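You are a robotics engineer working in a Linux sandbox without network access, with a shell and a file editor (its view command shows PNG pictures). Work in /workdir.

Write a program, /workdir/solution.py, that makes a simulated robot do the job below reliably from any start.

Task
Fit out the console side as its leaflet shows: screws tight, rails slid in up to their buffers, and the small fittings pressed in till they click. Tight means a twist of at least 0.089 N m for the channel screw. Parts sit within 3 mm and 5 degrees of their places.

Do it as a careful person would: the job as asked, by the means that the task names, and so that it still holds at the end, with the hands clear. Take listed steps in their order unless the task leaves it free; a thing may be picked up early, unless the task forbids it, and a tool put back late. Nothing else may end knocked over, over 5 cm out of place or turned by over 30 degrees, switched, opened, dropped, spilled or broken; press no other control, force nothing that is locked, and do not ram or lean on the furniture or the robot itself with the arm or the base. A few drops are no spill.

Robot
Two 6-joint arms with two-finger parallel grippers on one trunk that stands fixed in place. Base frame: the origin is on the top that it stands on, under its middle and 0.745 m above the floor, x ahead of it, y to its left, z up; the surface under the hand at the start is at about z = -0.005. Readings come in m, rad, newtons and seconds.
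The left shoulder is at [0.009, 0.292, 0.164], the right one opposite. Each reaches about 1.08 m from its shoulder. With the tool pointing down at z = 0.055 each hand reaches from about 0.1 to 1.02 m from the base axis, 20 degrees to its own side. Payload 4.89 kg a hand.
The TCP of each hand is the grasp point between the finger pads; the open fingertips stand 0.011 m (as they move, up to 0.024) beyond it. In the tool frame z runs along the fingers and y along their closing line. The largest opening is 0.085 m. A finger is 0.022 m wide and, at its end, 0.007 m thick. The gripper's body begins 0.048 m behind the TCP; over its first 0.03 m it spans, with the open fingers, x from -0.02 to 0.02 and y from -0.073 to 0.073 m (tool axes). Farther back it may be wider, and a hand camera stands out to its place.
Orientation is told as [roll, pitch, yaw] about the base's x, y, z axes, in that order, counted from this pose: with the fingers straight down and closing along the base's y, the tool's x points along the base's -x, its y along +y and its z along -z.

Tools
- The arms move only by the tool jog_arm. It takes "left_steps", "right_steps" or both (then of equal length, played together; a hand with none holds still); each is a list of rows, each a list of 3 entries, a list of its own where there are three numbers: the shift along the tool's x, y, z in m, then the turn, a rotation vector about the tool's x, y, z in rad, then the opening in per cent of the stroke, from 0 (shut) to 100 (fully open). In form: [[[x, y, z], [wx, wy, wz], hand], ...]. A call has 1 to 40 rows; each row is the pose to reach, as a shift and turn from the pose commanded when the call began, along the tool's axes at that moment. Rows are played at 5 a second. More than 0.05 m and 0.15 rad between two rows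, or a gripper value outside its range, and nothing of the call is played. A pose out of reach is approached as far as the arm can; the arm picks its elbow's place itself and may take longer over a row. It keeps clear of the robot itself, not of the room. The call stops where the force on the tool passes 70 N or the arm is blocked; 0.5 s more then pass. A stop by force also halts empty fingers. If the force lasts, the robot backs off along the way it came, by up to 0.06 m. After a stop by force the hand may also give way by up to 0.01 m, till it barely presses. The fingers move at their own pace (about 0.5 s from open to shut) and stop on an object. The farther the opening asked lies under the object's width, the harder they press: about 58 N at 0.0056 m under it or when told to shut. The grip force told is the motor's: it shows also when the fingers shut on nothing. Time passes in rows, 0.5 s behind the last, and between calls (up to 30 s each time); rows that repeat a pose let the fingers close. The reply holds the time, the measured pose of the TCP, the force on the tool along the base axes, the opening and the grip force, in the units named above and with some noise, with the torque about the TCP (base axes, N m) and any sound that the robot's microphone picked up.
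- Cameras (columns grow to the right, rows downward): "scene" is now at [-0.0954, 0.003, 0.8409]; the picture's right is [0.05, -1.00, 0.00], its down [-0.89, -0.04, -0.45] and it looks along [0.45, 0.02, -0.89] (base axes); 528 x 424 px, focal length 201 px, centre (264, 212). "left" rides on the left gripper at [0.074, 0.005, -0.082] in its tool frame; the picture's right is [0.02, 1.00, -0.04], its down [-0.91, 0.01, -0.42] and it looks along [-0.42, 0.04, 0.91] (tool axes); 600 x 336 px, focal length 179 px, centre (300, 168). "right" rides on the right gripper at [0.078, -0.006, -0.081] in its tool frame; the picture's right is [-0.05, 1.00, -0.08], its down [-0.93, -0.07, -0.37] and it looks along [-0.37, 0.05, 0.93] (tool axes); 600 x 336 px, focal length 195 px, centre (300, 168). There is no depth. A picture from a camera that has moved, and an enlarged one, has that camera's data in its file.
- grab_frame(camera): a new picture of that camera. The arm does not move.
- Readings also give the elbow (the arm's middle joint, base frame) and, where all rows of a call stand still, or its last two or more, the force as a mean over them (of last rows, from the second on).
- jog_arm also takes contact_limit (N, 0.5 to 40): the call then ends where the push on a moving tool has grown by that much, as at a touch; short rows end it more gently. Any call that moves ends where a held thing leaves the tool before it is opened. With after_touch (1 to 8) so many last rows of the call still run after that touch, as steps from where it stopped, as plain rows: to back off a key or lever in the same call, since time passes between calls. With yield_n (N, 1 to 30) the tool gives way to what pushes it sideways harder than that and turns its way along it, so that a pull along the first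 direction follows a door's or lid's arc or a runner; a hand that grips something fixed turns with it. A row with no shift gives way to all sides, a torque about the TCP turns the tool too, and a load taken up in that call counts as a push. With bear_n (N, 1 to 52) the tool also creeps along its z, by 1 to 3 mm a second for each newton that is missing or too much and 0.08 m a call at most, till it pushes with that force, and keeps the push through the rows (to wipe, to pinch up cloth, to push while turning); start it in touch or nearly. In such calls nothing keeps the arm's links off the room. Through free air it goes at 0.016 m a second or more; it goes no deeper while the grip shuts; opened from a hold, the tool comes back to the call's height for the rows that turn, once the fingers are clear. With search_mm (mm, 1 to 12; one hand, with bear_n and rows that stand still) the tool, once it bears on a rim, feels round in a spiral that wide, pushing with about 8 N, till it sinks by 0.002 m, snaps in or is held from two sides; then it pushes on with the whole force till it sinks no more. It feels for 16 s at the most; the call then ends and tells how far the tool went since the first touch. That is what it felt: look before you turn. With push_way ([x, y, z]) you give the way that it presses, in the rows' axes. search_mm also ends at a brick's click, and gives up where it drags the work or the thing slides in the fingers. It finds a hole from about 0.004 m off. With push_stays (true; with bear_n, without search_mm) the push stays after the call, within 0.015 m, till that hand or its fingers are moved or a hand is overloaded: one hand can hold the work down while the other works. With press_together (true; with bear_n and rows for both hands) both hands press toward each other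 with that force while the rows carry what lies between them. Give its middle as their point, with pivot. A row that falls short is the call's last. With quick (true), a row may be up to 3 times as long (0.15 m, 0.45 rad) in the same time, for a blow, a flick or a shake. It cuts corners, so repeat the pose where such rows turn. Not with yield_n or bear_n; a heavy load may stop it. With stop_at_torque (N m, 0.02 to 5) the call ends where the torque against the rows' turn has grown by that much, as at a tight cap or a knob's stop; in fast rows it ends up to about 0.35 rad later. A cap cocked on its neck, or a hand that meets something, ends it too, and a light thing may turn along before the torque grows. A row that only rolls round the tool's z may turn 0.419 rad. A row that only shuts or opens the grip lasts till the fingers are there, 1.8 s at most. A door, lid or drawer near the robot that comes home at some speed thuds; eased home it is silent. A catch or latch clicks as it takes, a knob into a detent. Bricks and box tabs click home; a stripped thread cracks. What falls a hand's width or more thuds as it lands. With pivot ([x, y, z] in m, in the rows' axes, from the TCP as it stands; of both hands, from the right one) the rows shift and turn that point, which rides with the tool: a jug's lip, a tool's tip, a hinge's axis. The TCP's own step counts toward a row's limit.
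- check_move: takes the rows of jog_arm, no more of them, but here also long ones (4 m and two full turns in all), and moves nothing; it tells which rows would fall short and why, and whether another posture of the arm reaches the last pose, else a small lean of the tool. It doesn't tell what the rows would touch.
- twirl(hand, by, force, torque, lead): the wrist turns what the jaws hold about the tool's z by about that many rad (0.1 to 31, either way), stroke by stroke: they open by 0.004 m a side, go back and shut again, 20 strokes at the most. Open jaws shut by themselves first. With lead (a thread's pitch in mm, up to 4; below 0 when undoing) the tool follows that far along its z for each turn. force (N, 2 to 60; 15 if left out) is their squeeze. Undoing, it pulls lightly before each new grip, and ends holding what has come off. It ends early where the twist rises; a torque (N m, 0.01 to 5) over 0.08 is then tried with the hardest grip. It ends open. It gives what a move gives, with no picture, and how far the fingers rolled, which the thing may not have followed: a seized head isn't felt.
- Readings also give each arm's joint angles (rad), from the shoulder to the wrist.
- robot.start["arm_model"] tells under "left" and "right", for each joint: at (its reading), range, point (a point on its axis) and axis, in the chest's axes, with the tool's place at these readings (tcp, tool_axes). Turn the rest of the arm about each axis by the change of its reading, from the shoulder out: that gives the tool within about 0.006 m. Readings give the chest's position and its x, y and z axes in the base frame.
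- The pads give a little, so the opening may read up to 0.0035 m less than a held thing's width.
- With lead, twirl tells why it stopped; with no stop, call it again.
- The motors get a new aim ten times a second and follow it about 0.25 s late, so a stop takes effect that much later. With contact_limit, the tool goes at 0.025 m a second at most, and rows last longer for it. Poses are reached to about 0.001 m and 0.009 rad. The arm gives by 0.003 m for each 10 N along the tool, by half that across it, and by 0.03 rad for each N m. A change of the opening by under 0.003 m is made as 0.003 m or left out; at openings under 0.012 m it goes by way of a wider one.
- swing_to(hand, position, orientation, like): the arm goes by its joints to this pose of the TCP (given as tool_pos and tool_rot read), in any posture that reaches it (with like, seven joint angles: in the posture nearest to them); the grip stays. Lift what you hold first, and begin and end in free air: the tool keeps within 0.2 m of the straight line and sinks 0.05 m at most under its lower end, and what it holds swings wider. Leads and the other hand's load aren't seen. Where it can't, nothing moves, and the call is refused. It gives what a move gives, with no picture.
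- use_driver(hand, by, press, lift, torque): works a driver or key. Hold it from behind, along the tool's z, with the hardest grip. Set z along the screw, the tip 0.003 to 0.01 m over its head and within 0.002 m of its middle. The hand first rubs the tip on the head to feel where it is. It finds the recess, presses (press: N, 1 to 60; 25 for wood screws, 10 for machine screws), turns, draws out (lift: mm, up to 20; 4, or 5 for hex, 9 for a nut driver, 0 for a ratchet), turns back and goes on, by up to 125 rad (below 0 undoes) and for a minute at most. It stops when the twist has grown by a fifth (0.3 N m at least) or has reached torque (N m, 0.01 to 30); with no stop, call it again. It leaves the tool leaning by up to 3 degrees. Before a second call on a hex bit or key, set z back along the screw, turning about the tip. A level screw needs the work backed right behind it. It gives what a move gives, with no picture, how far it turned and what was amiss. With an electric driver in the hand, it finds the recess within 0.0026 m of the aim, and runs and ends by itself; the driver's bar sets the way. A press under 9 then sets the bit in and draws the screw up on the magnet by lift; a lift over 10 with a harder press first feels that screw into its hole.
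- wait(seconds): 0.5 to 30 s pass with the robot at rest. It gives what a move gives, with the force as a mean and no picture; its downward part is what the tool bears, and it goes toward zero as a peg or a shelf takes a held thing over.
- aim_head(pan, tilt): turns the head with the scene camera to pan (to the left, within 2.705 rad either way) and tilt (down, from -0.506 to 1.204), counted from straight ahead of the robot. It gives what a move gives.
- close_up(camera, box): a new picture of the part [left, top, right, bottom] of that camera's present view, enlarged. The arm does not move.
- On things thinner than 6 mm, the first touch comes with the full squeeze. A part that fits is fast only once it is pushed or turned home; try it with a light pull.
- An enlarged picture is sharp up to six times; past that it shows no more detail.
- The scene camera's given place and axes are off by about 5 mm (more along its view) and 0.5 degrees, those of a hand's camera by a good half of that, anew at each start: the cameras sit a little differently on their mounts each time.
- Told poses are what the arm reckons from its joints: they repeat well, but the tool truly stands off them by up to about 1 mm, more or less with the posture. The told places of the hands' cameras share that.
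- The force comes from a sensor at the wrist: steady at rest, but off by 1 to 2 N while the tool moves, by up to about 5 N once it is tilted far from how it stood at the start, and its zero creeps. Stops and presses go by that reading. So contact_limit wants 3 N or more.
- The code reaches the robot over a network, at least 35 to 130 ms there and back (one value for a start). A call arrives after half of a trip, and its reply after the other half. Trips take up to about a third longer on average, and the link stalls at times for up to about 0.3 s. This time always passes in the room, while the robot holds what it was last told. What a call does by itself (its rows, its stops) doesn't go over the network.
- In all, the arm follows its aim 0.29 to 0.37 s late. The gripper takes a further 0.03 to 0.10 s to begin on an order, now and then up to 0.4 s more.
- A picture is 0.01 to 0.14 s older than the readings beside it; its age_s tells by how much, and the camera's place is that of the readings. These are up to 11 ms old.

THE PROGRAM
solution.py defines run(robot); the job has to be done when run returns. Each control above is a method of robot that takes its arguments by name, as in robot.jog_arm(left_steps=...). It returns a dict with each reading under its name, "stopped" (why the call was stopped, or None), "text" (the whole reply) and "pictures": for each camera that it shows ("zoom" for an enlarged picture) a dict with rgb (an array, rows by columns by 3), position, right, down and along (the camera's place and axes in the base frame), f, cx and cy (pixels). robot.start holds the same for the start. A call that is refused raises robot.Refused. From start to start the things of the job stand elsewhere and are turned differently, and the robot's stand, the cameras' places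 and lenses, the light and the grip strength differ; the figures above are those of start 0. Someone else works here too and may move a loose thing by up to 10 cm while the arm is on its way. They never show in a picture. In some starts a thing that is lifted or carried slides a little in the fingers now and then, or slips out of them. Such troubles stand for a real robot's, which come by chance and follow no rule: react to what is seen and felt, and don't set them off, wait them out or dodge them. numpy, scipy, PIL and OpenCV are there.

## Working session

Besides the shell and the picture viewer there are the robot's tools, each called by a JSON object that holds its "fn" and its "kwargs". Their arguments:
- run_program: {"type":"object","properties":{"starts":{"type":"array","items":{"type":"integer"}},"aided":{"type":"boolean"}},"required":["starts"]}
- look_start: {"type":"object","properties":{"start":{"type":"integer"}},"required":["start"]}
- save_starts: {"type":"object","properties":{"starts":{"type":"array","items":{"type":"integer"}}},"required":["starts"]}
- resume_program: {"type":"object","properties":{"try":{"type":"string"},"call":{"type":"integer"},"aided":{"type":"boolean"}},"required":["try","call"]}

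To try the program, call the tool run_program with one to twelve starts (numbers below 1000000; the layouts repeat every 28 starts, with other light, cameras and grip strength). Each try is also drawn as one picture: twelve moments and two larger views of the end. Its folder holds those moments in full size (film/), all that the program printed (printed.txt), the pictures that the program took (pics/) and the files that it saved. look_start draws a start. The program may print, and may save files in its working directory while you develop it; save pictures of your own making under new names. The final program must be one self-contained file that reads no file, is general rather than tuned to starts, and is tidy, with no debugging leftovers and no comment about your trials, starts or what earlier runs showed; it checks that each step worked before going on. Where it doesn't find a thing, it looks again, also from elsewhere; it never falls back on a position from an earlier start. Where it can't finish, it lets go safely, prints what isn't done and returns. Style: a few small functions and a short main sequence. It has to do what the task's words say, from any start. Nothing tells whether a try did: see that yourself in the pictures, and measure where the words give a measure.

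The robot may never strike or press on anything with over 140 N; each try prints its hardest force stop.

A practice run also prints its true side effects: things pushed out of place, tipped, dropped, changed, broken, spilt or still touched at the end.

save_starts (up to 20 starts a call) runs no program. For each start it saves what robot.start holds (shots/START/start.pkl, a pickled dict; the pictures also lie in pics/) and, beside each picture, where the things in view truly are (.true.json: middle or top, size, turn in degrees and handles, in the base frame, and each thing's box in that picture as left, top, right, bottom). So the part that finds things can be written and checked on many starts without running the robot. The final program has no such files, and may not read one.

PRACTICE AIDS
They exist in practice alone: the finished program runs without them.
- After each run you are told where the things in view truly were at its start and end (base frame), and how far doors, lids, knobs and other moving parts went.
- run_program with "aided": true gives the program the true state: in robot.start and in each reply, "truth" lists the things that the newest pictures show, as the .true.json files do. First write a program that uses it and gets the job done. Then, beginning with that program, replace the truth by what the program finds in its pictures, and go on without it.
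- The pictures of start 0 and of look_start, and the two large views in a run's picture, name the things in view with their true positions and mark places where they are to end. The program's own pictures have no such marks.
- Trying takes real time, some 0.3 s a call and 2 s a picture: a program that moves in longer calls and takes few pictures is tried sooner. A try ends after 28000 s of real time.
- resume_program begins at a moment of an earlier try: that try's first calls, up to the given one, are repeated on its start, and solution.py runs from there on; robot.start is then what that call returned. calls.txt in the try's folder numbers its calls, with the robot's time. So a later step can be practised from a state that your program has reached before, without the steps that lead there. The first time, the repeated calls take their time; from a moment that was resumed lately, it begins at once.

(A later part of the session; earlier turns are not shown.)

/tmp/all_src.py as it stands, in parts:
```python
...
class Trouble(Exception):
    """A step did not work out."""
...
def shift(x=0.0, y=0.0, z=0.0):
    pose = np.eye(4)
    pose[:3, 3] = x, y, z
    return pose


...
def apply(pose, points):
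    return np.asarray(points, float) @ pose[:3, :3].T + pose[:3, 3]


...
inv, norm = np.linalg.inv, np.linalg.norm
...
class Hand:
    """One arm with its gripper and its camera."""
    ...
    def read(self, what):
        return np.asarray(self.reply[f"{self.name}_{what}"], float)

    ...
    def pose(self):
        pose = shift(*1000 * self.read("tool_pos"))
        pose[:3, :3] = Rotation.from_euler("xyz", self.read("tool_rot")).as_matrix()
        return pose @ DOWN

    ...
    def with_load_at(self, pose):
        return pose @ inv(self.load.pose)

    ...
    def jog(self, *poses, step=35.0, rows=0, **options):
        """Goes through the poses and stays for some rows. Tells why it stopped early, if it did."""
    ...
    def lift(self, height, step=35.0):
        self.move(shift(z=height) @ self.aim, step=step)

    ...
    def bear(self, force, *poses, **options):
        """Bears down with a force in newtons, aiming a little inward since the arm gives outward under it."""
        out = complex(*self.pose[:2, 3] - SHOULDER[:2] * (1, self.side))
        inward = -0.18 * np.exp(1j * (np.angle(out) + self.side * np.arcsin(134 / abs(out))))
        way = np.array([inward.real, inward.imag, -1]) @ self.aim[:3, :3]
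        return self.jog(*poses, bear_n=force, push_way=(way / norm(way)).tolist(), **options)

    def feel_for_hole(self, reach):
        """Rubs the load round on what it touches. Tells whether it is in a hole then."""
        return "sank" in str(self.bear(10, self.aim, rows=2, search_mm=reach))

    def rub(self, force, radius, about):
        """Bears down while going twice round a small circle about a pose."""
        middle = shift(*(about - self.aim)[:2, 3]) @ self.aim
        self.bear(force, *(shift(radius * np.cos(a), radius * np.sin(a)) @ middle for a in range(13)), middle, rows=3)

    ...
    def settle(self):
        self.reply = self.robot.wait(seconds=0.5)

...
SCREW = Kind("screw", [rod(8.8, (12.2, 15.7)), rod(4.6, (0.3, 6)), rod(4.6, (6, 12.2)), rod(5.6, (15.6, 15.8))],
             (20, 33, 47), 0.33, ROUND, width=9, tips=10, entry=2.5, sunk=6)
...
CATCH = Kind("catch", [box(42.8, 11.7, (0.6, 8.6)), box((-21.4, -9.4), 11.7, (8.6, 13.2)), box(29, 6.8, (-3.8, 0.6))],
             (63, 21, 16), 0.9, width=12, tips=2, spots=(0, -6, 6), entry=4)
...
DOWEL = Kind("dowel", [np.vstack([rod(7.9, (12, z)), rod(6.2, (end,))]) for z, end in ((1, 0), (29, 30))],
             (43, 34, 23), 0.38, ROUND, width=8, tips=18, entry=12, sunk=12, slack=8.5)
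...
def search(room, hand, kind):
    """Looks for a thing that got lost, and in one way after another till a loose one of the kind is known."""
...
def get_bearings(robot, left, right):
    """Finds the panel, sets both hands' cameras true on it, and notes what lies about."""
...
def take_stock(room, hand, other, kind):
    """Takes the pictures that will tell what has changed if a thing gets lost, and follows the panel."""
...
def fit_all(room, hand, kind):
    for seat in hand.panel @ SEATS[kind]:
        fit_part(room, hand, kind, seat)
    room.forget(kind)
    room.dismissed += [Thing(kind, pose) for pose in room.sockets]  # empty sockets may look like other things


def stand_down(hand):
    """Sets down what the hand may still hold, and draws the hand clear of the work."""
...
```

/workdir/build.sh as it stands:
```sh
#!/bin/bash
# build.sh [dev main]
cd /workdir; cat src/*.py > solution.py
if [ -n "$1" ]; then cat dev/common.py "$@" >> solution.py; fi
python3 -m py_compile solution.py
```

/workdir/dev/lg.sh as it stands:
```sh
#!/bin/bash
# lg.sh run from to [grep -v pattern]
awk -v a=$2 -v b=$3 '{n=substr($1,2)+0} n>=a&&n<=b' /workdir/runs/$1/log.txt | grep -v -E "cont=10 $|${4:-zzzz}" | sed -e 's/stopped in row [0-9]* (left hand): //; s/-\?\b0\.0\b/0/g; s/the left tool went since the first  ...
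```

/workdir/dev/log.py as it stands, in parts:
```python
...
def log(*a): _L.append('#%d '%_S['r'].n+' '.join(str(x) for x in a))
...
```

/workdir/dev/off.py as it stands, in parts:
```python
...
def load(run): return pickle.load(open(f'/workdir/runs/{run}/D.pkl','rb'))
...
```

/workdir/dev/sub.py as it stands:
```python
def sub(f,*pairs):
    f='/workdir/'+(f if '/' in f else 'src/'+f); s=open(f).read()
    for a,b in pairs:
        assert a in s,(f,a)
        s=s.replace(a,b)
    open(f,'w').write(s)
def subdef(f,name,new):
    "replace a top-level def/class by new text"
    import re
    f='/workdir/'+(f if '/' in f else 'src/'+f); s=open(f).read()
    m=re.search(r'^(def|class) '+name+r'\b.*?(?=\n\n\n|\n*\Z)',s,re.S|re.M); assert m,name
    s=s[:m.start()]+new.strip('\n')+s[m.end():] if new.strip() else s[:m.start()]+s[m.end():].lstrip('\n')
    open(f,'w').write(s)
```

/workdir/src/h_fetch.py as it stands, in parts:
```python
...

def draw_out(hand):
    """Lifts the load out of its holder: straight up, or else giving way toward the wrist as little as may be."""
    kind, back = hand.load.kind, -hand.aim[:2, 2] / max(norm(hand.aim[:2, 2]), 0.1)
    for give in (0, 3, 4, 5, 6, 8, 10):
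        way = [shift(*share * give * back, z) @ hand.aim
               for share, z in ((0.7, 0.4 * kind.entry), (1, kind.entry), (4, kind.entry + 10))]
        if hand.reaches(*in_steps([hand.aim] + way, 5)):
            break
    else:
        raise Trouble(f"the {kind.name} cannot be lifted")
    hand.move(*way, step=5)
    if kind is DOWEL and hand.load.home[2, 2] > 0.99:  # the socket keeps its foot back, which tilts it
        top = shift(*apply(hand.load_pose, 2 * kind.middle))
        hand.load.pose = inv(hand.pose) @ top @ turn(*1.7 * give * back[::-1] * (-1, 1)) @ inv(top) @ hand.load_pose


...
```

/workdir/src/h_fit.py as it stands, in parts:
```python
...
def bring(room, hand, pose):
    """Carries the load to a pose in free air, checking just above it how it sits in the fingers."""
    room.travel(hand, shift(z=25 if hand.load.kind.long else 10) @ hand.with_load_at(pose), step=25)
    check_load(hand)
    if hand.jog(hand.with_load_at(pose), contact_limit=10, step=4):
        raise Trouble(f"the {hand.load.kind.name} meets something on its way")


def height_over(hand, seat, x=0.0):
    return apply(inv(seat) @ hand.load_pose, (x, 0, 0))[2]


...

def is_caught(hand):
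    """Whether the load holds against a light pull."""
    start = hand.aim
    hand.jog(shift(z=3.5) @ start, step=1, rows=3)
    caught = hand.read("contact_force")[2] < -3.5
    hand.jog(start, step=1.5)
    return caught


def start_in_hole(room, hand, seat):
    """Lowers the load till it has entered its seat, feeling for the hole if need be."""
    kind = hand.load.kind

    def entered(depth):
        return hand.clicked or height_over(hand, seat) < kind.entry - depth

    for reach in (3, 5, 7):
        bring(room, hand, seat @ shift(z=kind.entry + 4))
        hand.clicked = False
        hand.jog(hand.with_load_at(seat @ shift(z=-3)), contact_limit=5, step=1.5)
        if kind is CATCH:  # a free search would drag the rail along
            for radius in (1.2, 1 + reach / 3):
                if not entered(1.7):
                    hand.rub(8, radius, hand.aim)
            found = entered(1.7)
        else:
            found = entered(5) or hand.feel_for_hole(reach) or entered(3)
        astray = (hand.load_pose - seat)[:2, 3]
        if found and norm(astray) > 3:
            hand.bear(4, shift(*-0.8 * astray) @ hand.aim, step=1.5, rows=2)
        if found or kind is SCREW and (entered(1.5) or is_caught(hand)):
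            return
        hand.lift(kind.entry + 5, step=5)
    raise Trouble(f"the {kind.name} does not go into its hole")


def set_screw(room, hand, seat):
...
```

```bash
cd /workdir
python3 - <<'EOF'
exec(open('/workdir/dev/sub.py').read())
sub('/workdir/src/h_fit.py',("""        if kind is CATCH:  # a free search would drag the rail along
            for radius in (1.2, 1 + reach / 3):
                if not entered(1.7):
                    hand.rub(8, radius, hand.aim)
            found = entered(1.7)
""","""        if kind in (CATCH, DOWEL):  # a free search would drag the rail along, or tip the dowel over
            depth = 1.7 if kind is CATCH else 4
            for radius in (1.2, 1 + reach / 3):
                if not entered(depth):
                    hand.rub(8, radius, hand.with_load_at(seat))
            found = entered(depth)
"""))
EOF
cat > dev/t12.py <<'EOF'
def trial(robot):
    left, right = Hand(robot, "left"), Hand(robot, "right")
    room = get_bearings(robot, left, right)
    take_stock(room, left, right, DOWEL)
    fit_all(room, left, DOWEL)
    stand_down(left)
EOF
cat dev/sub.py | head -20; grep -n "hand.rub(8" src/h_fit.py; cat src/b_panel.py | sed -n 60,120p; cat dev/state.py; ./build.sh dev/log.py dev/t12.py
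```

```text
def sub(f,*pairs):
    f='/workdir/'+(f if '/' in f else 'src/'+f); s=open(f).read()
    for a,b in pairs:
        assert a in s,(f,a)
        s=s.replace(a,b)
    open(f,'w').write(s)
def subdef(f,name,new):
    "replace a top-level def/class by new text"
    import re
    f='/workdir/'+(f if '/' in f else 'src/'+f); s=open(f).read()
    m=re.search(r'^(def|class) '+name+r'\b.*?(?=\n\n\n|\n*\Z)',s,re.S|re.M); assert m,name
    s=s[:m.start()]+new.strip('\n')+s[m.end():] if new.strip() else s[:m.start()]+s[m.end():].lstrip('\n')
    open(f,'w').write(s)
68:                    hand.rub(8, radius, hand.aim)

def panel_holes(view, z):
    """The panel's holes that the view shows, in the panel's frame, and their pixels."""
    spots = dark_spots(view)[:80]
    holes, seen = match_pattern(HOLES, view.on_level(spots, z), 3.0, 0.22)
    return HOLES[holes], spots[seen]


def white_of(view, panel):
    white = np.median(view.sample(view.rgb, view.project(apply(panel, 0.5 * HOLES))), axis=0)
    return white / white.mean()


def find_panel(robot):
    """The panel's rough pose and its white in enlarged pictures, from the head camera."""
    z = PANEL_TOP - 5
    for pan in (None, 0.0, 0.5, -0.5):
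        if pan is not None:
            robot.aim_head(pan=pan, tilt=1.1)
        wide = View(robot.grab_frame(camera="scene")["pictures"]["scene"])
        places = np.array([(x, y, z) for x in range(200, 520, 20) for y in range(-300, 320, 20)], float)
        square = np.array([(x, y, 0) for x in range(-100, 101, 25) for y in range(-125, 126, 25)])
        pixels = wide.project(places[:, None] + square).astype(np.float32)
        whiteness = cv2.remap(wide.rgb.min(2), pixels, None, cv2.INTER_LINEAR).mean(1)
        box = wide.box_round(places[whiteness.argmax()] + 1.4 * square, 2)
        view = View(robot.close_up(camera="scene", box=box)["pictures"]["zoom"])
        holes, pixels = panel_holes(view, z)
        if len(holes) >= 11:
            stretch = np.sqrt(view.on_level(pixels, z).var(0).sum() / holes.var(0).sum())
            panel = lay_flat(holes, view.on_level(pixels, view.pose[2, 3] + (z - view.pose[2, 3]) / stretch))
            return panel, white_of(view, panel)
    raise Trouble("the console side is not to be seen")


def calibrate(hand, panel):
    """Views the panel's holes from several sides, to correct the hand's camera and the panel's pose."""
    sightings, mounts = [], []
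    for x, y, z, roll, pitch, yaw in ((60, 0, 150, 0, 0, 0), (0, -30, 90, 0, 0, 80), (10, 0, 85, 22, 0, 30),
                                      (0, 0, 85, 0, -20, 0), (30, 0, 90, 0, 20, 0), (10, 0, 85, -22, 0, -30),
                                      (0, 30, 90, 0, 0, -80), (20, 0, 60, 0, 0, 0)):
        hand.move(shift(*panel[:3, 3] + (x, y, z)) @ turn(roll, pitch) @ turn(z=yaw) @ DOWN)
        hand.settle()
        view = View(hand.robot.grab_frame(camera=hand.name)["pictures"][hand.name])
        holes, pixels = panel_holes(view, panel[2, 3])
        mounts.append(to_six(inv(hand.mount) @ inv(hand.pose) @ view.told))
        if len(holes) >= 6 and gap(lay_flat(holes, view.on_level(pixels, panel[2, 3])), panel)[1] < 5:
            sightings.append((view, holes, pixels))
    if len(sightings) < 5:
        raise Trouble(f"the {hand.name} camera does not make out the panel's holes")

    def misses(x):
        errors = [x[:3] / 30, x[3:6] / 3]
        for view, holes, pixels in sightings:
            view.pose = view.told @ from_six(x[:6])
            errors.append((view.project(apply(panel @ shift(*x[6:9]) @ turn(z=x[9]), holes)) - pixels).ravel())
        return np.concatenate(errors)

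    x = least_squares(misses, least_squares(misses, np.zeros(10), loss="soft_l1").x, loss="cauchy", f_scale=0.4).x
    hand.correction = from_six(x[:6])
    hand.mount = hand.mount @ from_six(np.mean(mounts, axis=0))
    hand.panel = panel @ shift(*x[6:9]) @ turn(z=x[9])
# state.py run n -> /tmp/state.py
import pickle,sys,numpy as np
D=pickle.load(open(f'/workdir/runs/{sys.argv[1]}/D.pkl','rb')); S={d['hand']:[np.asarray(d[k]).tolist() for k in('PN','c','m','white')] for d in D if d['tag']=='cal'}
s=[d for d in D if d['tag']=='snap' and d['n']<=int(sys.argv[2])]; S['things']=s[-1]['things'] if s else []
open('/tmp/state.py','w').write('STATE='+repr(S)+'\n')Traceback (most recent call last):
  File "<stdin>", line 2, in <module>
  File "<string>", line 2, in sub
FileNotFoundError: [Errno 2] No such file or directory: '/workdir//workdir/src/h_fit.py'
```

```bash
cd /workdir && python3 - <<'EOF'
exec(open('/workdir/dev/sub.py').read())
sub('h_fit.py',("""        if kind is CATCH:  # a free search would drag the rail along
            for radius in (1.2, 1 + reach / 3):
                if not entered(1.7):
                    hand.rub(8, radius, hand.aim)
            found = entered(1.7)
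""","""        if kind in (CATCH, DOWEL):  # a free search would drag the rail along, or tip the dowel over
            depth = 1.7 if kind is CATCH else 4
            for radius in (1.2, 1 + reach / 3):
                if not entered(depth):
                    hand.rub(8, radius, hand.with_load_at(seat))
            found = entered(depth)
"""))
EOF
grep -n "hand.rub(8" src/h_fit.py; ./build.sh dev/log.py dev/t12.py
```

```text
69:                    hand.rub(8, radius, hand.with_load_at(seat))
```

{"fn": "run_program", "kwargs": {"starts": [399,407,412,416,24,37], "aided": true}}

```text
start 399: the program ran to its end; ended at 434 s after 300 calls; force stops 0; side effects: none; picture: runs/071_start399/film.png
truly, at the start (base frame, m): runner channel middle [0.131, 0.214, 0.007], turned -76.0 degrees; runner rail middle [0.311, 0.271, 0.016], turned -68.0 degrees; runner channel middle [0.222, 0.248, 0.007], turned -73.0 degrees; runner rail middle [0.376, 0.282, 0.016], turned -75.0 degrees; runner buffer middle [0.372, -0.319, 0.021], turned -75.0 degrees; release catch middle [0.423, -0.326, 0.015], turned -76.0 degrees; panel clip middle [0.395, -0.395, 0.015], turned 14.0 degrees; runner buffer middle [0.376, -0.352, 0.021], turned -74.0 degrees; release catch middle [0.445, -0.413, 0.015], turned -76.0 degrees; panel clip middle [0.411, -0.458, 0.015], turned 14.0 degrees; fluted dowel middle [0.278, -0.305, 0.013], turned -76.0 degrees; fluted dowel middle [0.288, -0.344, 0.013], turned -76.0 degrees; fluted dowel middle [0.298, -0.383, 0.013], turned -76.0 degrees; fluted dowel middle [0.308, -0.422, 0.013], turned -76.0 degrees; fluted dowel middle [0.317, -0.461, 0.013], turned -76.0 degrees; fluted dowel middle [0.327, -0.499,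 0.013], turned -76.0 degrees
truly, at the end (base frame, m): runner channel middle [0.131, 0.214, 0.007], turned -76.0 degrees; runner rail middle [0.311, 0.271, 0.016], turned -68.0 degrees; runner channel middle [0.222, 0.248, 0.007], turned -73.0 degrees; runner rail middle [0.376, 0.282, 0.016], turned -75.0 degrees; runner buffer middle [0.372, -0.319, 0.021], turned -75.0 degrees; release catch middle [0.423, -0.326, 0.015], turned -76.0 degrees; panel clip middle [0.395, -0.395, 0.015], turned 14.0 degrees; runner buffer middle [0.376, -0.352, 0.021], turned -74.0 degrees; release catch middle [0.445, -0.413, 0.015], turned -76.0 degrees; panel clip middle [0.411, -0.458, 0.015], turned 14.0 degrees; channel screw middle [0.326, -0.319, 0.012], turned -76.0 degrees; channel screw middle [0.338, -0.368, 0.012], turned -76.0 degrees; fluted dowel middle [0.414, 0.064, 0.039], turned -74.0 degrees; fluted dowel middle [0.441, -0.042, 0.038], turned -80.0 degrees; fluted dowel middle [0.26, -0.201, 0.038], turned -81.0 degrees; console side middle [0.337, -0.068, 0.027], turned -76.0 degrees
truly, parts that move: way bar (green end pushed in: it drives in; red: o slides from -5 (shut) to 5 (open) mm: 5 at the start, 5 to 5 on the way, 5 at the end; electric cross screwdriver shaft turns from 0 (shut) to 360 (open) degrees: 0.1 at the start, 0.1 to 0.1 on the way, 0.1 at the end
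calls 300 cpu 35 real 482

start 407: the program ran to its end; ended at 522 s after 317 calls; force stops 0; side effects: none; picture: runs/071_start407/film.png
truly, at the start (base frame, m): runner channel middle [0.135, 0.233, 0.004], turned -65.0 degrees; runner rail middle [0.304, 0.28, 0.014], turned -83.0 degrees; runner channel middle [0.217, 0.26, 0.004], turned -71.0 degrees; runner rail middle [0.386, 0.286, 0.014], turned -86.0 degrees; runner buffer middle [0.366, -0.267, 0.018], turned -101.0 degrees; release catch middle [0.39, -0.322, 0.013], turned -79.0 degrees; panel clip middle [0.358, -0.39, 0.013], turned 11.0 degrees; runner buffer middle [0.334, -0.304, 0.018], turned -73.0 degrees; release catch middle [0.407, -0.41, 0.013], turned -79.0 degrees; panel clip middle [0.371, -0.453, 0.013], turned 11.0 degrees; channel screw middle [0.313, -0.409, 0.01], turned -79.0 degrees; channel screw middle [0.323, -0.458, 0.01], turned -79.0 degrees; fluted dowel middle [0.247, -0.294, 0.011], turned -79.0 degrees; fluted dowel middle [0.255, -0.333, 0.011], turned -79.0 degrees; electric cross screwdriver middle [0.572, -0.343, 0.151], turned -115.0 degrees; console side leaflet middle [0.591, 0.039, 0.124], turned -72.0 degrees
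truly, at the end (base frame, m): runner channel middle [0.135, 0.233, 0.004], turned -65.0 degrees; runner rail middle [0.304, 0.28, 0.014], turned -83.0 degrees; runner channel middle [0.217, 0.26, 0.004], turned -71.0 degrees; runner rail middle [0.386, 0.286, 0.014], turned -86.0 degrees; runner buffer middle [0.366, -0.267, 0.018], turned -101.0 degrees; release catch middle [0.39, -0.322, 0.013], turned -79.0 degrees; panel clip middle [0.358, -0.39, 0.013], turned 11.0 degrees; runner buffer middle [0.334, -0.304, 0.018], turned -73.0 degrees; release catch middle [0.407, -0.41, 0.013], turned -79.0 degrees; panel clip middle [0.371, -0.453, 0.013], turned 11.0 degrees; fluted dowel middle [0.234, -0.189, 0.036], turned -95.0 degrees; console side middle [0.318, -0.061, 0.025], turned -79.0 degrees; electric cross screwdriver middle [0.572, -0.343, 0.151], turned -115.0 degrees; cross screwdriver middle [0.608, -0.267, 0.093], turned -115.0 degrees; tool block middle [0.591, -0.305, 0.027], turned -115.0 degrees; console side leaflet middle [0.591, 0.039, 0.124], turned -72.0 degrees
truly, parts that move: way bar (green end pushed in: it drives in; red: o slides from -5 (shut) to 5 (open) mm: 5 at the start, 5 to 5 on the way, 5 at the end
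calls 317 cpu 35 real 568

start 412: the program ran to its end; ended at 738 s after 457 calls; force stops 0; side effects: sp dowel5 is still touched; picture: runs/071_start412/film.png
truly, at the start (base frame, m): runner channel middle [0.192, 0.388, 0.009], turned -89.0 degrees; runner rail middle [0.362, 0.399, 0.018], turned -91.0 degrees; runner channel middle [0.277, 0.38, 0.009], turned -81.0 degrees; runner rail middle [0.437, 0.41, 0.018], turned -85.0 degrees; runner buffer middle [0.363, -0.144, 0.022], turned -92.0 degrees; release catch middle [0.391, -0.206, 0.017], turned -85.0 degrees; panel clip middle [0.352, -0.269, 0.017], turned 5.0 degrees; runner buffer middle [0.339, -0.224, 0.022], turned -105.0 degrees; release catch middle [0.399, -0.295, 0.017], turned -85.0 degrees; panel clip middle [0.358, -0.334, 0.017], turned 5.0 degrees; channel screw middle [0.297, -0.184, 0.014], turned -85.0 degrees; channel screw middle [0.305, -0.283, 0.014], turned -85.0 degrees; fluted dowel middle [0.251, -0.163, 0.015], turned -85.0 degrees; fluted dowel middle [0.255, -0.203, 0.015], turned -85.0 degrees; fluted dowel middle [0.258, -0.242, 0.015], turned -85.0 degrees; fluted dowel middle [0.262, -0.282, 0.015], turned -85.0 degrees
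truly, at the end (base frame, m): runner channel middle [0.192, 0.388, 0.009], turned -89.0 degrees; runner rail middle [0.362, 0.399, 0.018], turned -91.0 degrees; runner channel middle [0.277, 0.38, 0.009], turned -81.0 degrees; runner rail middle [0.437, 0.41, 0.018], turned -85.0 degrees; runner buffer middle [0.363, -0.144, 0.022], turned -92.0 degrees; release catch middle [0.391, -0.206, 0.017], turned -85.0 degrees; panel clip middle [0.352, -0.269, 0.017], turned 5.0 degrees; runner buffer middle [0.339, -0.224, 0.022], turned -105.0 degrees; release catch middle [0.399, -0.295, 0.017], turned -85.0 degrees; panel clip middle [0.358, -0.334, 0.017], turned 5.0 degrees; fluted dowel middle [0.25, -0.056, 0.063], turned -88.0 degrees; console side middle [0.345, 0.062, 0.034], turned -85.0 degrees; cross screwdriver middle [0.508, -0.228, 0.097], turned -104.0 degrees; tool block middle [0.498, -0.268, 0.031], turned -104.0 degrees; electric cross screwdriver middle [0.487, -0.309, 0.155], turned -104.0 degrees; console side leaflet middle [0.617, 0.148, 0.129], turned -79.0 degrees
truly, parts that move: way bar (green end pushed in: it drives in; red: o slides from -5 (shut) to 5 (open) mm: 5 at the start, 5 to 5 on the way, 5 at the end; electric cross screwdriver shaft turns from 0 (shut) to 360 (open) degrees: 0.1 at the start, 0.1 to 0.1 on the way, 0.1 at the end
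#282 TROUBLE the dowel does not go into its hole
A fresh attempt with the dowel: the dowel does not go into its hole.
#315 TROUBLE the dowel meets something on its way
A fresh attempt with the dowel: the dowel meets something on its way.
#348 TROUBLE the dowel meets something on its way
A fresh attempt with the dowel: the dowel meets something on its way.
#381 TROUBLE the dowel meets something on its way
A fresh attempt with the dowel: the dowel meets something on its way.
#414 TROUBLE the dowel meets something on its way
A fresh attempt with the dowel: the dowel meets something on its way.
#457 TROUBLE the dowel meets something on its way
#457 
    ~~~~~~~~~~~~~~~~~~~~~~~~~~~^^^^^^^^^^^^^^^^^^
  File "solution.py", line 1569, in press_in
    start_in_hole(room, hand, seat)
    ~~~~~~~~~~~~~^^^^^^^^^^^^^^^^^^
  File "solution.py", line 1514, in start_in_hole
    bring(room, hand, seat @ shift(z=kind.entry + 4))
    ~~~~~^^^^^^^^^^^^^^^^^^^^^^^^^^^^^^^^^^^^^^^^^^^^
  File "solution.py", line 1462, in bring
    raise Trouble(f"the {hand.load.kind.name} meets something on its way")
<run_path>.Trouble: the dowel meets something on its way

calls 457 cpu 83 real 733

start 416: the program ran to its end; ended at 798 s after 596 calls; force stops 0; side effects: none; picture: runs/071_start416/film.png
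truly, at the start (base frame, m): runner channel middle [0.274, 0.35, 0.007], turned -94.0 degrees; runner rail middle [0.413, 0.312, 0.016], turned -94.0 degrees; runner channel middle [0.345, 0.341, 0.007], turned -98.0 degrees; runner rail middle [0.491, 0.343, 0.016], turned -99.0 degrees; runner buffer middle [0.266, -0.227, 0.021], turned -90.0 degrees; release catch middle [0.306, -0.267, 0.015], turned -99.0 degrees; panel clip middle [0.253, -0.32, 0.015], turned -9.0 degrees; runner buffer middle [0.26, -0.272, 0.021], turned -102.0 degrees; release catch middle [0.292, -0.356, 0.015], turned -99.0 degrees; panel clip middle [0.243, -0.384, 0.015], turned -9.0 degrees; channel screw middle [0.219, -0.224, 0.012], turned -99.0 degrees; electric cross screwdriver middle [0.43, -0.336, 0.153], turned -82.0 degrees; way bar (green end pushed in: it drives in; red: o middle [0.425, -0.337, 0.103], slid to 0.005 (shut -0.005, open 0.005); cross screwdriver middle [0.419, -0.253, 0.095], turned -82.0 degrees; tool block middle [0.425, -0.294, 0.029], turned -82.0 degrees; console side middle [0.326, 0.002, 0.027], turned -99.0 degrees
truly, at the end (base frame, m): runner channel middle [0.274, 0.35, 0.007], turned -94.0 degrees; runner rail middle [0.413, 0.312, 0.016], turned -94.0 degrees; runner channel middle [0.345, 0.341, 0.007], turned -98.0 degrees; runner rail middle [0.491, 0.343, 0.016], turned -99.0 degrees; runner buffer middle [0.266, -0.227, 0.021], turned -90.0 degrees; release catch middle [0.306, -0.267, 0.015], turned -99.0 degrees; panel clip middle [0.253, -0.32, 0.015], turned -9.0 degrees; runner buffer middle [0.26, -0.272, 0.021], turned -102.0 degrees; release catch middle [0.292, -0.356, 0.015], turned -99.0 degrees; panel clip middle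 [0.243, -0.384, 0.015], turned -9.0 degrees; fluted dowel middle [0.204, -0.089, 0.038], turned -89.0 degrees; console side middle [0.326, 0.003, 0.027], turned -99.0 degrees; cross screwdriver middle [0.419, -0.253, 0.095], turned -82.0 degrees; electric cross screwdriver middle [0.43, -0.336, 0.153], turned -82.0 degrees; tool block middle [0.425, -0.294, 0.029], turned -82.0 degrees
truly, parts that move: way bar (green end pushed in: it drives in; red: o slides from -5 (shut) to 5 (open) mm: 5 at the start, 5 to 5 on the way, 5 at the end; electric cross screwdriver shaft turns from 0 (shut) to 360 (open) degrees: 0.1 at the start, 0.1 to 0.1 on the way, 0.1 at the end
#257 TROUBLE the dowel does not go into its hole
A fresh attempt with the dowel: the dowel does not go into its hole.
#379 TROUBLE the dowel does not go into its hole
A fresh attempt with the dowel: the dowel does not go into its hole.
#445 TROUBLE the left arm does not get to its aim
A fresh attempt with the dowel: the left arm does not get to its aim.
#472 not taken dowel w18.4 True
#484 not taken dowel w18.1 False
calls 596 cpu 74 real 823

start 24: the program ran to its end; ended at 670 s after 482 calls; force stops 0; side effects: none; picture: runs/071_start24/film.png
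truly, at the start (base frame, m): runner channel middle [0.274, 0.35, 0.007], turned -94.0 degrees; runner rail middle [0.413, 0.312, 0.016], turned -94.0 degrees; runner channel middle [0.345, 0.341, 0.007], turned -98.0 degrees; runner rail middle [0.491, 0.343, 0.016], turned -99.0 degrees; runner buffer middle [0.266, -0.227, 0.021], turned -90.0 degrees; release catch middle [0.306, -0.267, 0.015], turned -99.0 degrees; panel clip middle [0.253, -0.32, 0.015], turned -9.0 degrees; runner buffer middle [0.26, -0.272, 0.021], turned -102.0 degrees; release catch middle [0.292, -0.356, 0.015], turned -99.0 degrees; panel clip middle [0.243, -0.384, 0.015], turned -9.0 degrees; fluted dowel middle [0.168, -0.272, 0.013], turned -99.0 degrees; fluted dowel middle [0.162, -0.312, 0.013], turned -99.0 degrees; fluted dowel middle [0.156, -0.351, 0.013], turned -99.0 degrees; console side leaflet middle [0.633, 0.112, 0.127], turned -93.0 degrees; electric cross screwdriver middle [0.43, -0.336, 0.153], turned -82.0 degrees; way bar (green end pushed in: it drives in; red: o middle [0.425, -0.337, 0.103], slid to 0.005 (shut -0.005, open 0.005)
truly, at the end (base frame, m): runner channel middle [0.274, 0.35, 0.007], turned -94.0 degrees; runner rail middle [0.413, 0.312, 0.016], turned -94.0 degrees; runner channel middle [0.345, 0.341, 0.007], turned -98.0 degrees; runner rail middle [0.491, 0.343, 0.016], turned -99.0 degrees; runner buffer middle [0.266, -0.227, 0.021], turned -90.0 degrees; release catch middle [0.306, -0.267, 0.015], turned -99.0 degrees; panel clip middle [0.253, -0.32, 0.015], turned -9.0 degrees; runner buffer middle [0.26, -0.272, 0.021], turned -102.0 degrees; release catch middle [0.292, -0.356, 0.015], turned -99.0 degrees; panel clip middle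 [0.243, -0.384, 0.015], turned -9.0 degrees; fluted dowel middle [0.203, -0.089, 0.039], turned -84.0 degrees; console side middle [0.326, 0.003, 0.027], turned -99.0 degrees; cross screwdriver middle [0.419, -0.253, 0.095], turned -82.0 degrees; electric cross screwdriver middle [0.43, -0.336, 0.153], turned -82.0 degrees; tool block middle [0.425, -0.294, 0.029], turned -82.0 degrees
truly, parts that move: way bar (green end pushed in: it drives in; red: o slides from -5 (shut) to 5 (open) mm: 5 at the start, 5 to 5 on the way, 5 at the end; electric cross screwdriver shaft turns from 0 (shut) to 360 (open) degrees: 0.1 at the start, 0.1 to 0.1 on the way, 0.1 at the end
#269 TROUBLE the dowel does not go into its hole
A fresh attempt with the dowel: the dowel does not go into its hole.
calls 482 cpu 51 real 735

start 37: the program ran to its end; ended at 507 s after 328 calls; force stops 0; side effects: none; picture: runs/071_start37/film.png
truly, at the start (base frame, m): runner channel middle [0.241, 0.362, 0.008], turned -86.0 degrees; runner rail middle [0.397, 0.344, 0.018], turned -91.0 degrees; runner channel middle [0.319, 0.356, 0.008], turned -93.0 degrees; runner rail middle [0.482, 0.33, 0.018], turned -109.0 degrees; runner buffer middle [0.269, -0.195, 0.022], turned -102.0 degrees; release catch middle [0.307, -0.25, 0.017], turned -97.0 degrees; panel clip middle [0.257, -0.304, 0.017], turned -7.0 degrees; runner buffer middle [0.271, -0.237, 0.022], turned -123.0 degrees; release catch middle [0.297, -0.339, 0.017], turned -97.0 degrees; panel clip middle [0.249, -0.369, 0.017], turned -7.0 degrees; electric cross screwdriver middle [0.501, -0.309, 0.155], turned -69.0 degrees; cross screwdriver middle [0.472, -0.23, 0.097], turned -69.0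 degrees; console side leaflet middle [0.614, 0.11, 0.128], turned -95.0 degrees; console side middle [0.319, 0.021, 0.029], turned -97.0 degrees; way bar (green end pushed in: it drives in; red: o middle [0.496, -0.31, 0.104], slid to 0.005 (shut -0.005, open 0.005); tool block middle [0.486, -0.268, 0.031], turned -69.0 degrees
truly, at the end (base frame, m): runner channel middle [0.241, 0.362, 0.008], turned -86.0 degrees; runner rail middle [0.397, 0.344, 0.018], turned -91.0 degrees; runner channel middle [0.319, 0.356, 0.008], turned -93.0 degrees; runner rail middle [0.482, 0.33, 0.018], turned -109.0 degrees; runner buffer middle [0.269, -0.195, 0.022], turned -102.0 degrees; release catch middle [0.307, -0.25, 0.017], turned -97.0 degrees; panel clip middle [0.257, -0.304, 0.017], turned -7.0 degrees; runner buffer middle [0.271, -0.237, 0.022], turned -123.0 degrees; release catch middle [0.297, -0.339, 0.017], turned -97.0 degrees; panel clip middle [0.249, -0.369, 0.017], turned -7.0 degrees; fluted dowel middle [0.199, -0.075, 0.04], turned -110.0 degrees; console side middle [0.319, 0.021, 0.029], turned -97.0 degrees; cross screwdriver middle [0.472, -0.23, 0.097], turned -69.0 degrees; electric cross screwdriver middle [0.501, -0.309, 0.155], turned -69.0 degrees; tool block middle [0.486, -0.268, 0.031], turned -69.0 degrees
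truly, parts that move: way bar (green end pushed in: it drives in; red: o slides from -5 (shut) to 5 (open) mm: 5 at the start, 5 to 5 on the way, 5 at the end; electric cross screwdriver shaft turns from 0 (shut) to 360 (open) degrees: 0.1 at the start, 0.1 to 0.1 on the way, 0.1 at the end
calls 328 cpu 34 real 572
```

```bash
cd /workdir; W=170 dev/lg.sh 071_start412 250 284 'spot|height'; echo; W=170 dev/lg.sh 071_start416 225 258 'spot|height'; echo;  W=170 dev/lg.sh 071_start24 238 270 'spot|height'
```

```text
#257 check_load dowel 0.80 [0 -0.4 -0.1 0 0 0] true[0.3 0.6 -0.4]t1
#259 jog l [109.9 -107.4 -1.6] F [0 0 1] w8.0 cont=5 touch
#260 jog l [110.2 -107.3 -3.0] F [-2 -1 9] w7.7 bear=8 
#261 jog l [109.5 -107.3 -3.5] F [-2 -1 7] w7.7 bear=8 
#266 check_load dowel 0.70 [0 -0.1 -0.1 0 0 0] true[-0.5 0.6 -0.2]t0
#268 jog l [109.9 -107.2 -1.7] F [-0 -0 1] w7.7 cont=5 touch
#269 jog l [110.0 -107.4 -3.0] F [-1 -1 7] w7.7 bear=8 
#270 jog l [110.9 -107.4 -3.8] F [-1 -1 7] w7.7 bear=8 
#276 check_load dowel 0.82 [0 -0.1 -0.1 0 0 0] true[-0.6 0.3 0.1]t2
#278 jog l [110.3 -107.0 6.1] F [-0 -1 1] w7.7 cont=5 touch
#279 jog l [109.9 -107.0 6.0] F [-0 -2 8] w7.7 bear=8 
#280 jog l [111.1 -106.7 5.3] F [2 -4 9] w7.7 bear=8 
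#282 !! TROUBLE the dowel does not go into its hole

#233 check_load dowel 1.58 [0 -0.2 0.1 0 0 0] true[-1.6 -0.4 0.2]t0
#235 jog l [0.6 -107.0 -2.2] F [-0 -1 -1] w7.6 cont=5 touch
#236 jog l [0.7 -107.1 -2.5] F [-2 -2 8] w7.6 bear=8 
#237 jog l [-0.6 -106.8 -3.7] F [-2 2 9] w7.6 bear=8 
#242 check_load dowel 1.34 [0 -0.4 2.1 0 0 0] true[-0.2 0.4 -1.8]t5
#244 jog l [-0.5 -107.6 -0.5] F [-1 0 -0] w7.6 cont=5 touch
#245 jog l [-0.7 -107.1 -1.7] F [1 2 8] w7.6 bear=8 
#246 jog l [1.1 -107.4 -2.3] F [-2 -0 10] w7.6 bear=8 
#251 check_load dowel 1.33 [0 0.2 -1.0 0 0 0] true[-1.7 -0.1 0]t1
#253 jog l [0.4 -107.4 -0.9] F [-0 -1 -1] w7.6 cont=5 touch
#254 jog l [0.1 -107.5 -1.7] F [-2 -1 8] w7.6 bear=8 
#255 jog l [0.1 -106.7 -2.8] F [-1 -1 7] w7.6 bear=8 
#257 !! TROUBLE the dowel does not go into its hole

#245 check_load dowel 0.94 [0 -0.3 -0.1 0 0 0] true[-0.6 0.4 0.1]t1
#247 jog l [0.2 -106.6 -1.4] F [-0 -1 1] w7.8 cont=5 touch
#248 jog l [0.2 -106.9 -2.6] F [-2 0 8] w7.8 bear=8 
#249 jog l [-0.2 -107.0 -3.4] F [-1 0 10] w7.8 bear=8 
#254 check_load dowel 0.91 [0 0 0.2 0 0 0] true[-0.2 0.3 0.3]t1
#256 jog l [-0.1 -107.5 -1.9] F [0 -0 2] w7.8 cont=5 touch
#257 jog l [-0.4 -107.3 -2.6] F [-1 1 7] w7.8 bear=8 
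#258 jog l [1.1 -107.1 -3.2] F [1 -2 8] w7.8 bear=8 
#263 check_load dowel 1.03 [0 0.1 0 0 0 0] true[-0.7 0.1 0.5]t2
#265 jog l [0.4 -106.8 -1.9] F [-0 -1 1] w7.8 cont=5 touch
#266 jog l [0.6 -107.1 -2.8] F [-1 -3 7] w7.8 bear=8 
#267 jog l [0 -106.3 -3.7] F [-1 -2 9] w7.8 bear=8 
#269 !! TROUBLE the dowel does not go into its hole
```

```bash
cd /workdir && cat > dev/dow2.py <<'EOF'
import re,glob,sys
for f in sorted(sum([glob.glob(f'/workdir/runs/{p}*/log.txt') for p in sys.argv[1:]],[])):
    kind=None; out=''
    for l in open(f):
        if 'PART' in l: kind=l.split()[-1]
        if kind!='dowel': continue
        m=re.search(r'PLAN dowel.*goal \[(.*?)\] tool \[(.*?)\]',l)
        if m: out+='\n%s %s %s L%s:'%(f.split('/')[-2][9:],l.split()[0],','.join(m[1].split()[:2]),m[2].split()[3])
        m=re.search(r'jog l \[(.*?)\] F \[(.*?)\] w(\S+) (.*)',l)
        if m:
            z=float(m[1].split()[2]); z=z+12 if float(m[3])>3 else z-41; b=re.search(r'bear=(\d+)',l)
            if 'cont=5' in l or 'cont=6' in l: out+=' |%s%.1f'%('T' if 'cont=5' in l else 'tip',z)
            elif b: out+=' %s%sN:%.1f'%('S' if 'sear' in l else '',b[1],z)
            if 'heard: snap' in l: out+='!'
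        if 'TROUBLE' in l: out+=' TROUBLE'
    print(out,end='')
print()
EOF
python3 dev/dow2.py 071 | cut -c1-190
```

```text
24 #89 -110,107 L0: |T7.8 10N:5.9 20N:3.8 |tip5.0 10N:4.7 20N:4.5 30N:-0.1! 45N:-0.3
24 #121 0,107 L0: |T10.1 8N:5.7 10N:5.5 20N:3.9 |tip4.9 10N:4.7 20N:4.4 30N:-0.1! 45N:-0.3
24 #154 110,107 L0: |T9.1 8N:7.4 10N:7.3 20N:4.9 |tip6.0 10N:5.7 20N:5.3 30N:0.1! 45N:-0.2
24 #188 -110,-107 L0: |T9.4 8N:8.2 8N:7.0 10N:6.3 20N:4.8 |tip5.8 10N:5.4 20N:5.3 30N:4.5 40N:-0.2! 45N:-0.3
24 #231 0,-107 L20: |T10.6 8N:9.4 8N:8.6 |T10.1 8N:9.4 8N:8.8 |T10.1 8N:9.2 8N:8.3 TROUBLE |T-25.7 S10N:-26.8
24 #347 0,-107 L10: |T10.0 8N:9.2 8N:8.5 |T10.1 8N:8.7 8N:8.1 |T9.1 8N:8.6 8N:7.8 10N:7.7 20N:4.1 |tip6.1 10N:5.8 20N:5.6 30N:4.7 40N:-0.1! 45N:-0.2
24 #425 110,-107 L38: |T10.6 8N:9.6 8N:8.9 |T9.7 8N:9.3 8N:8.4 |T9.6 8N:8.8 8N:8.0 10N:8.0 20N:4.4 |tip6.7 10N:6.4 20N:6.1 30N:4.3 40N:-0.1! 45N:-0.1
37 #89 -110,107 L0: |T8.1 8N:7.7 10N:7.6 20N:4.8 |tip6.5 10N:6.2 20N:5.9 30N:4.8 40N:-0.2! 45N:-0.3
37 #123 0,107 L0: |T10.0 8N:6.7 10N:6.4 20N:5.0 |tip6.3 10N:6.0 20N:5.7 30N:0.0! 45N:-0.3
37 #157 110,107 L0: |T11.0 8N:9.4 8N:7.6 10N:7.5 20N:5.7 |tip6.4 10N:6.2 20N:5.9 30N:4.5 40N:3.9 52N:-1.9! 45N:-1.9
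37 #193 -110,-107 L0: |T12.0 8N:7.2 10N:6.0 20N:4.6 |tip5.6 10N:5.4 20N:4.6 30N:0.1! 45N:-0.1
37 #228 0,-107 L10: |T10.9 8N:9.2 8N:8.8 |T10.6 8N:9.5 8N:8.3 |T9.5 8N:9.0 8N:7.7 10N:7.6 20N:4.1 |tip6.4 10N:6.1 20N:5.7 30N:4.9 40N:0.1! 45N:0.0
37 #283 110,-107 L20: |T12.0 8N:9.2 8N:8.5 |T11.7 8N:9.1 8N:7.9 10N:7.9 20N:5.0 |tip6.9 10N:6.6 20N:6.1 30N:4.8 40N:-0.2! 45N:-0.3
399 #89 -110,107 L0: |T7.8 10N:6.6 20N:4.8 |tip6.0 10N:5.7 20N:5.5 30N:4.1 40N:-0.2! 45N:-0.3
399 #122 0,107 L0: |T9.6 8N:5.7 10N:5.4 20N:4.4 |tip5.5 10N:5.3 20N:4.8 30N:-0.1! 45N:-0.3
399 #155 110,107 L0: |T9.5 8N:5.7 10N:5.7 20N:4.7 |tip5.8 10N:5.5 20N:5.2 30N:-0.1! 45N:-0.4
399 #188 -110,-107 L0: |T10.7 8N:8.2 8N:7.1 10N:7.0 20N:5.0 |tip6.0 10N:5.7 20N:5.5 30N:4.5 40N:-0.2! 45N:-0.2
399 #224 0,-107 L10: |T8.3 8N:5.3 10N:5.2 20N:3.3 |tip4.5 10N:4.2 20N:1.0! 45N:-0.1
399 #256 110,-107 L20: |T10.4 8N:9.0 8N:8.2 |T9.9 8N:8.5 8N:7.7 10N:7.7 20N:4.3 |tip6.4 10N:6.1 20N:5.9 30N:5.2 40N:-0.1! 45N:-0.2
407 #89 -110,107 L0: |T6.5 10N:4.6 20N:-0.4!
407 #110 0,107 L0: |T10.6 8N:8.0 8N:6.1 10N:6.1 20N:5.1 |tip6.4 10N:6.2 20N:5.9 30N:1.4! 45N:-0.1
407 #145 110,107 L0: |T10.6 8N:9.0 8N:8.1 |T18.4 8N:18.4 8N:15.1 |T10.1 8N:9.0 8N:6.0 10N:6.0 20N:5.0 |tip6.9 10N:6.6 20N:6.2 30N:2.0! 45N:0.1
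407 #197 -110,-107 L0: |T9.4 8N:7.5 10N:6.7 20N:4.5 |tip6.2 10N:6.0 20N:5.7 30N:4.6 40N:0.3! 45N:0.2
407 #231 -0,-107 L10: |T10.3 8N:6.4 10N:5.6 20N:4.0 |tip5.5 10N:5.3 20N:5.0 30N:0.3! 45N:0.1
407 #264 110,-107 L20: |T10.2 8N:9.2 8N:8.4 |T9.9 8N:9.0 8N:8.0 |T9.6 8N:8.3 8N:7.4 10N:7.4 20N:4.1 |tip7.0 10N:6.5 20N:6.2 30N:5.2 40N:0.2! 45N:0.1
412 #89 -110,107 L0: |T10.9 8N:5.8 10N:5.4 20N:0.9!
412 #111 0,107 L0: |T8.5 8N:5.6 10N:5.3 20N:3.5 |tip4.2 10N:4.0 20N:2.9 30N:-0.5! 45N:-0.7
412 #144 110,107 L0: |T9.8 8N:6.0 10N:5.6 20N:3.9 |tip4.6 10N:4.3 20N:3.9 30N:-0.4! 45N:-0.6
412 #177 -110,-107 L0: |T11.8 8N:9.4 8N:6.2 10N:6.2 20N:5.0 |tip5.9 10N:5.6 20N:5.1 30N:4.1 40N:-0.7! 45N:-0.7
412 #212 0,-107 L0: |T11.9 8N:6.0 10N:5.5 20N:1.1 |tip1.8! 45N:-2.2
412 #243 110,-107 L0: |T10.4 8N:9.0 8N:8.5 |T10.3 8N:9.0 8N:8.2 |T18.1 8N:18.0 8N:17.3 TROUBLE |T-26.6 S10N:-26.8
412 #301 110,-107 L0: TROUBLE |T-26.5 S10N:-27.4
412 #334 110,-107 L0: TROUBLE |T-26.2 S10N:-26.6
412 #367 110,-107 L0: TROUBLE |T-16.8 S10N:-26.6
412 #400 110,-107 L0: TROUBLE |T-14.1 S10N:-26.2
412 #433 110,-107 L0: |T17.4 8N:17.3 8N:17.2 TROUBLE
416 #89 -110,107 L0: |T7.8 10N:5.7 20N:4.2 |tip5.1 10N:4.9 20N:4.6 30N:0.1! 45N:-0.2
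416 #121 -0,107 L0: |T9.8 8N:7.3 10N:7.2 20N:4.3 |tip5.7 10N:5.5 20N:5.3 30N:1.0! 45N:0.1
416 #154 110,107 L0: |T10.3 8N:5.6 10N:5.3 20N:0.0!
416 #179 -110,-107 L0: |T8.1 8N:5.4 10N:5.2 20N:3.5 |tip4.7 10N:4.4 20N:2.0 30N:0.0! 45N:-0.1
416 #220 -0,-107 L20: |T9.8 8N:9.5 8N:8.3 |T11.5 8N:10.3 8N:9.7 |T11.1 8N:10.3 8N:9.2 TROUBLE |T-20.7 S10N:-25.4
416 #341 -0,-107 L20: |T11.4 8N:9.8 8N:9.4 |T10.7 8N:9.6 8N:9.1 |T10.7 8N:9.9 8N:8.6 TROUBLE |T-25.5 S10N:-26.3 TROUBLE
416 #468 -0,-107 L0:
416 #475 -0,-107 L0:
416 #514 -0,-107 L20: |T10.1 8N:8.9 8N:8.3 |T10.1 8N:8.6 8N:7.9 10N:7.8 20N:4.6 |tip6.4 10N:6.1 20N:6.0 30N:4.1 40N:3.9 52N:-2.0! 45N:-2.0
416 #559 110,-107 L38: |T9.5 8N:6.0 10N:5.9 20N:3.9 |tip5.4 10N:5.1 20N:4.8 30N:0.3! 45N:-0.1
```

```bash
cd /workdir && python3 - <<'EOF'
exec(open('/workdir/dev/sub.py').read())
subdef('h_fit.py','is_caught','')
sub('h_fetch.py',('''def draw_out(hand):''','''def is_caught(hand):
    """Whether the load holds against a light pull."""
    start = hand.aim
    hand.jog(shift(z=3.5 + 0.3 * max(0, hand.read("contact_force")[2])) @ start, step=1, rows=3)
    caught = hand.read("contact_force")[2] < -3.5
    hand.jog(start, step=1.5)
    return caught


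def draw_out(hand):'''))
subdef('h_fit.py','start_in_hole','''
def start_in_hole(room, hand, seat):
    """Lowers the load till it has entered its seat, feeling for the hole if need be."""
    kind = hand.load.kind

    def entered(depth):
        return hand.clicked or height_over(hand, seat) < kind.entry - depth

    for reach in (3, 5, 7):
        bring(room, hand, seat @ shift(z=kind.entry + 4))
        hand.clicked = False
        hand.jog(hand.with_load_at(seat @ shift(z=-3)), contact_limit=5, step=1.5)
        if kind in (CATCH, DOWEL):  # a free search would drag the rail along, or tip the dowel over
            for radius, depth in ((1.2, 0.42 * kind.entry), (1 + reach / 3, 1.7)):
                if not entered(depth):
                    hand.rub(8, radius, hand.with_load_at(seat))
            found = entered(1.7)
        else:
            found = entered(5) or hand.feel_for_hole(reach) or entered(3)
        astray = (hand.load_pose - seat)[:2, 3]
        if found and norm(astray) > 3:
            hand.bear(4, shift(*-0.8 * astray) @ hand.aim, step=1.5, rows=2)
        if found or kind is SCREW and entered(1.5) or is_caught(hand):
            return
        hand.lift(kind.entry + 5, step=5)
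    raise Trouble(f"the {kind.name} does not go into its hole")
''')
EOF
cat > dev/t13.py <<'EOF'
_sih=start_in_hole
def start_in_hole(room,hand,seat):
    _sih(room,hand,seat)
    if apply(inv(hand.panel),seat[:3,3])[0]>50:
        start=hand.aim; z0=hand.pose[2,3]; f0=hand.read('contact_force')[2]; hand.settle(); out=['f0 %.1f rest %.1f'%(f0,hand.read('contact_force')[2])]
        for z in (2,3.5,5,6):
            hand.jog(shift(z=z)@start,step=1,rows=3); out.append('%g: dz %.1f F %.1f'%(z,hand.pose[2,3]-z0,hand.read('contact_force')[2]))
        hand.jog(start,step=1.5); log('PULL',*out)
EOF
./build.sh dev/log.py dev/t13.py dev/t12.py
```

```text
(no output)
```

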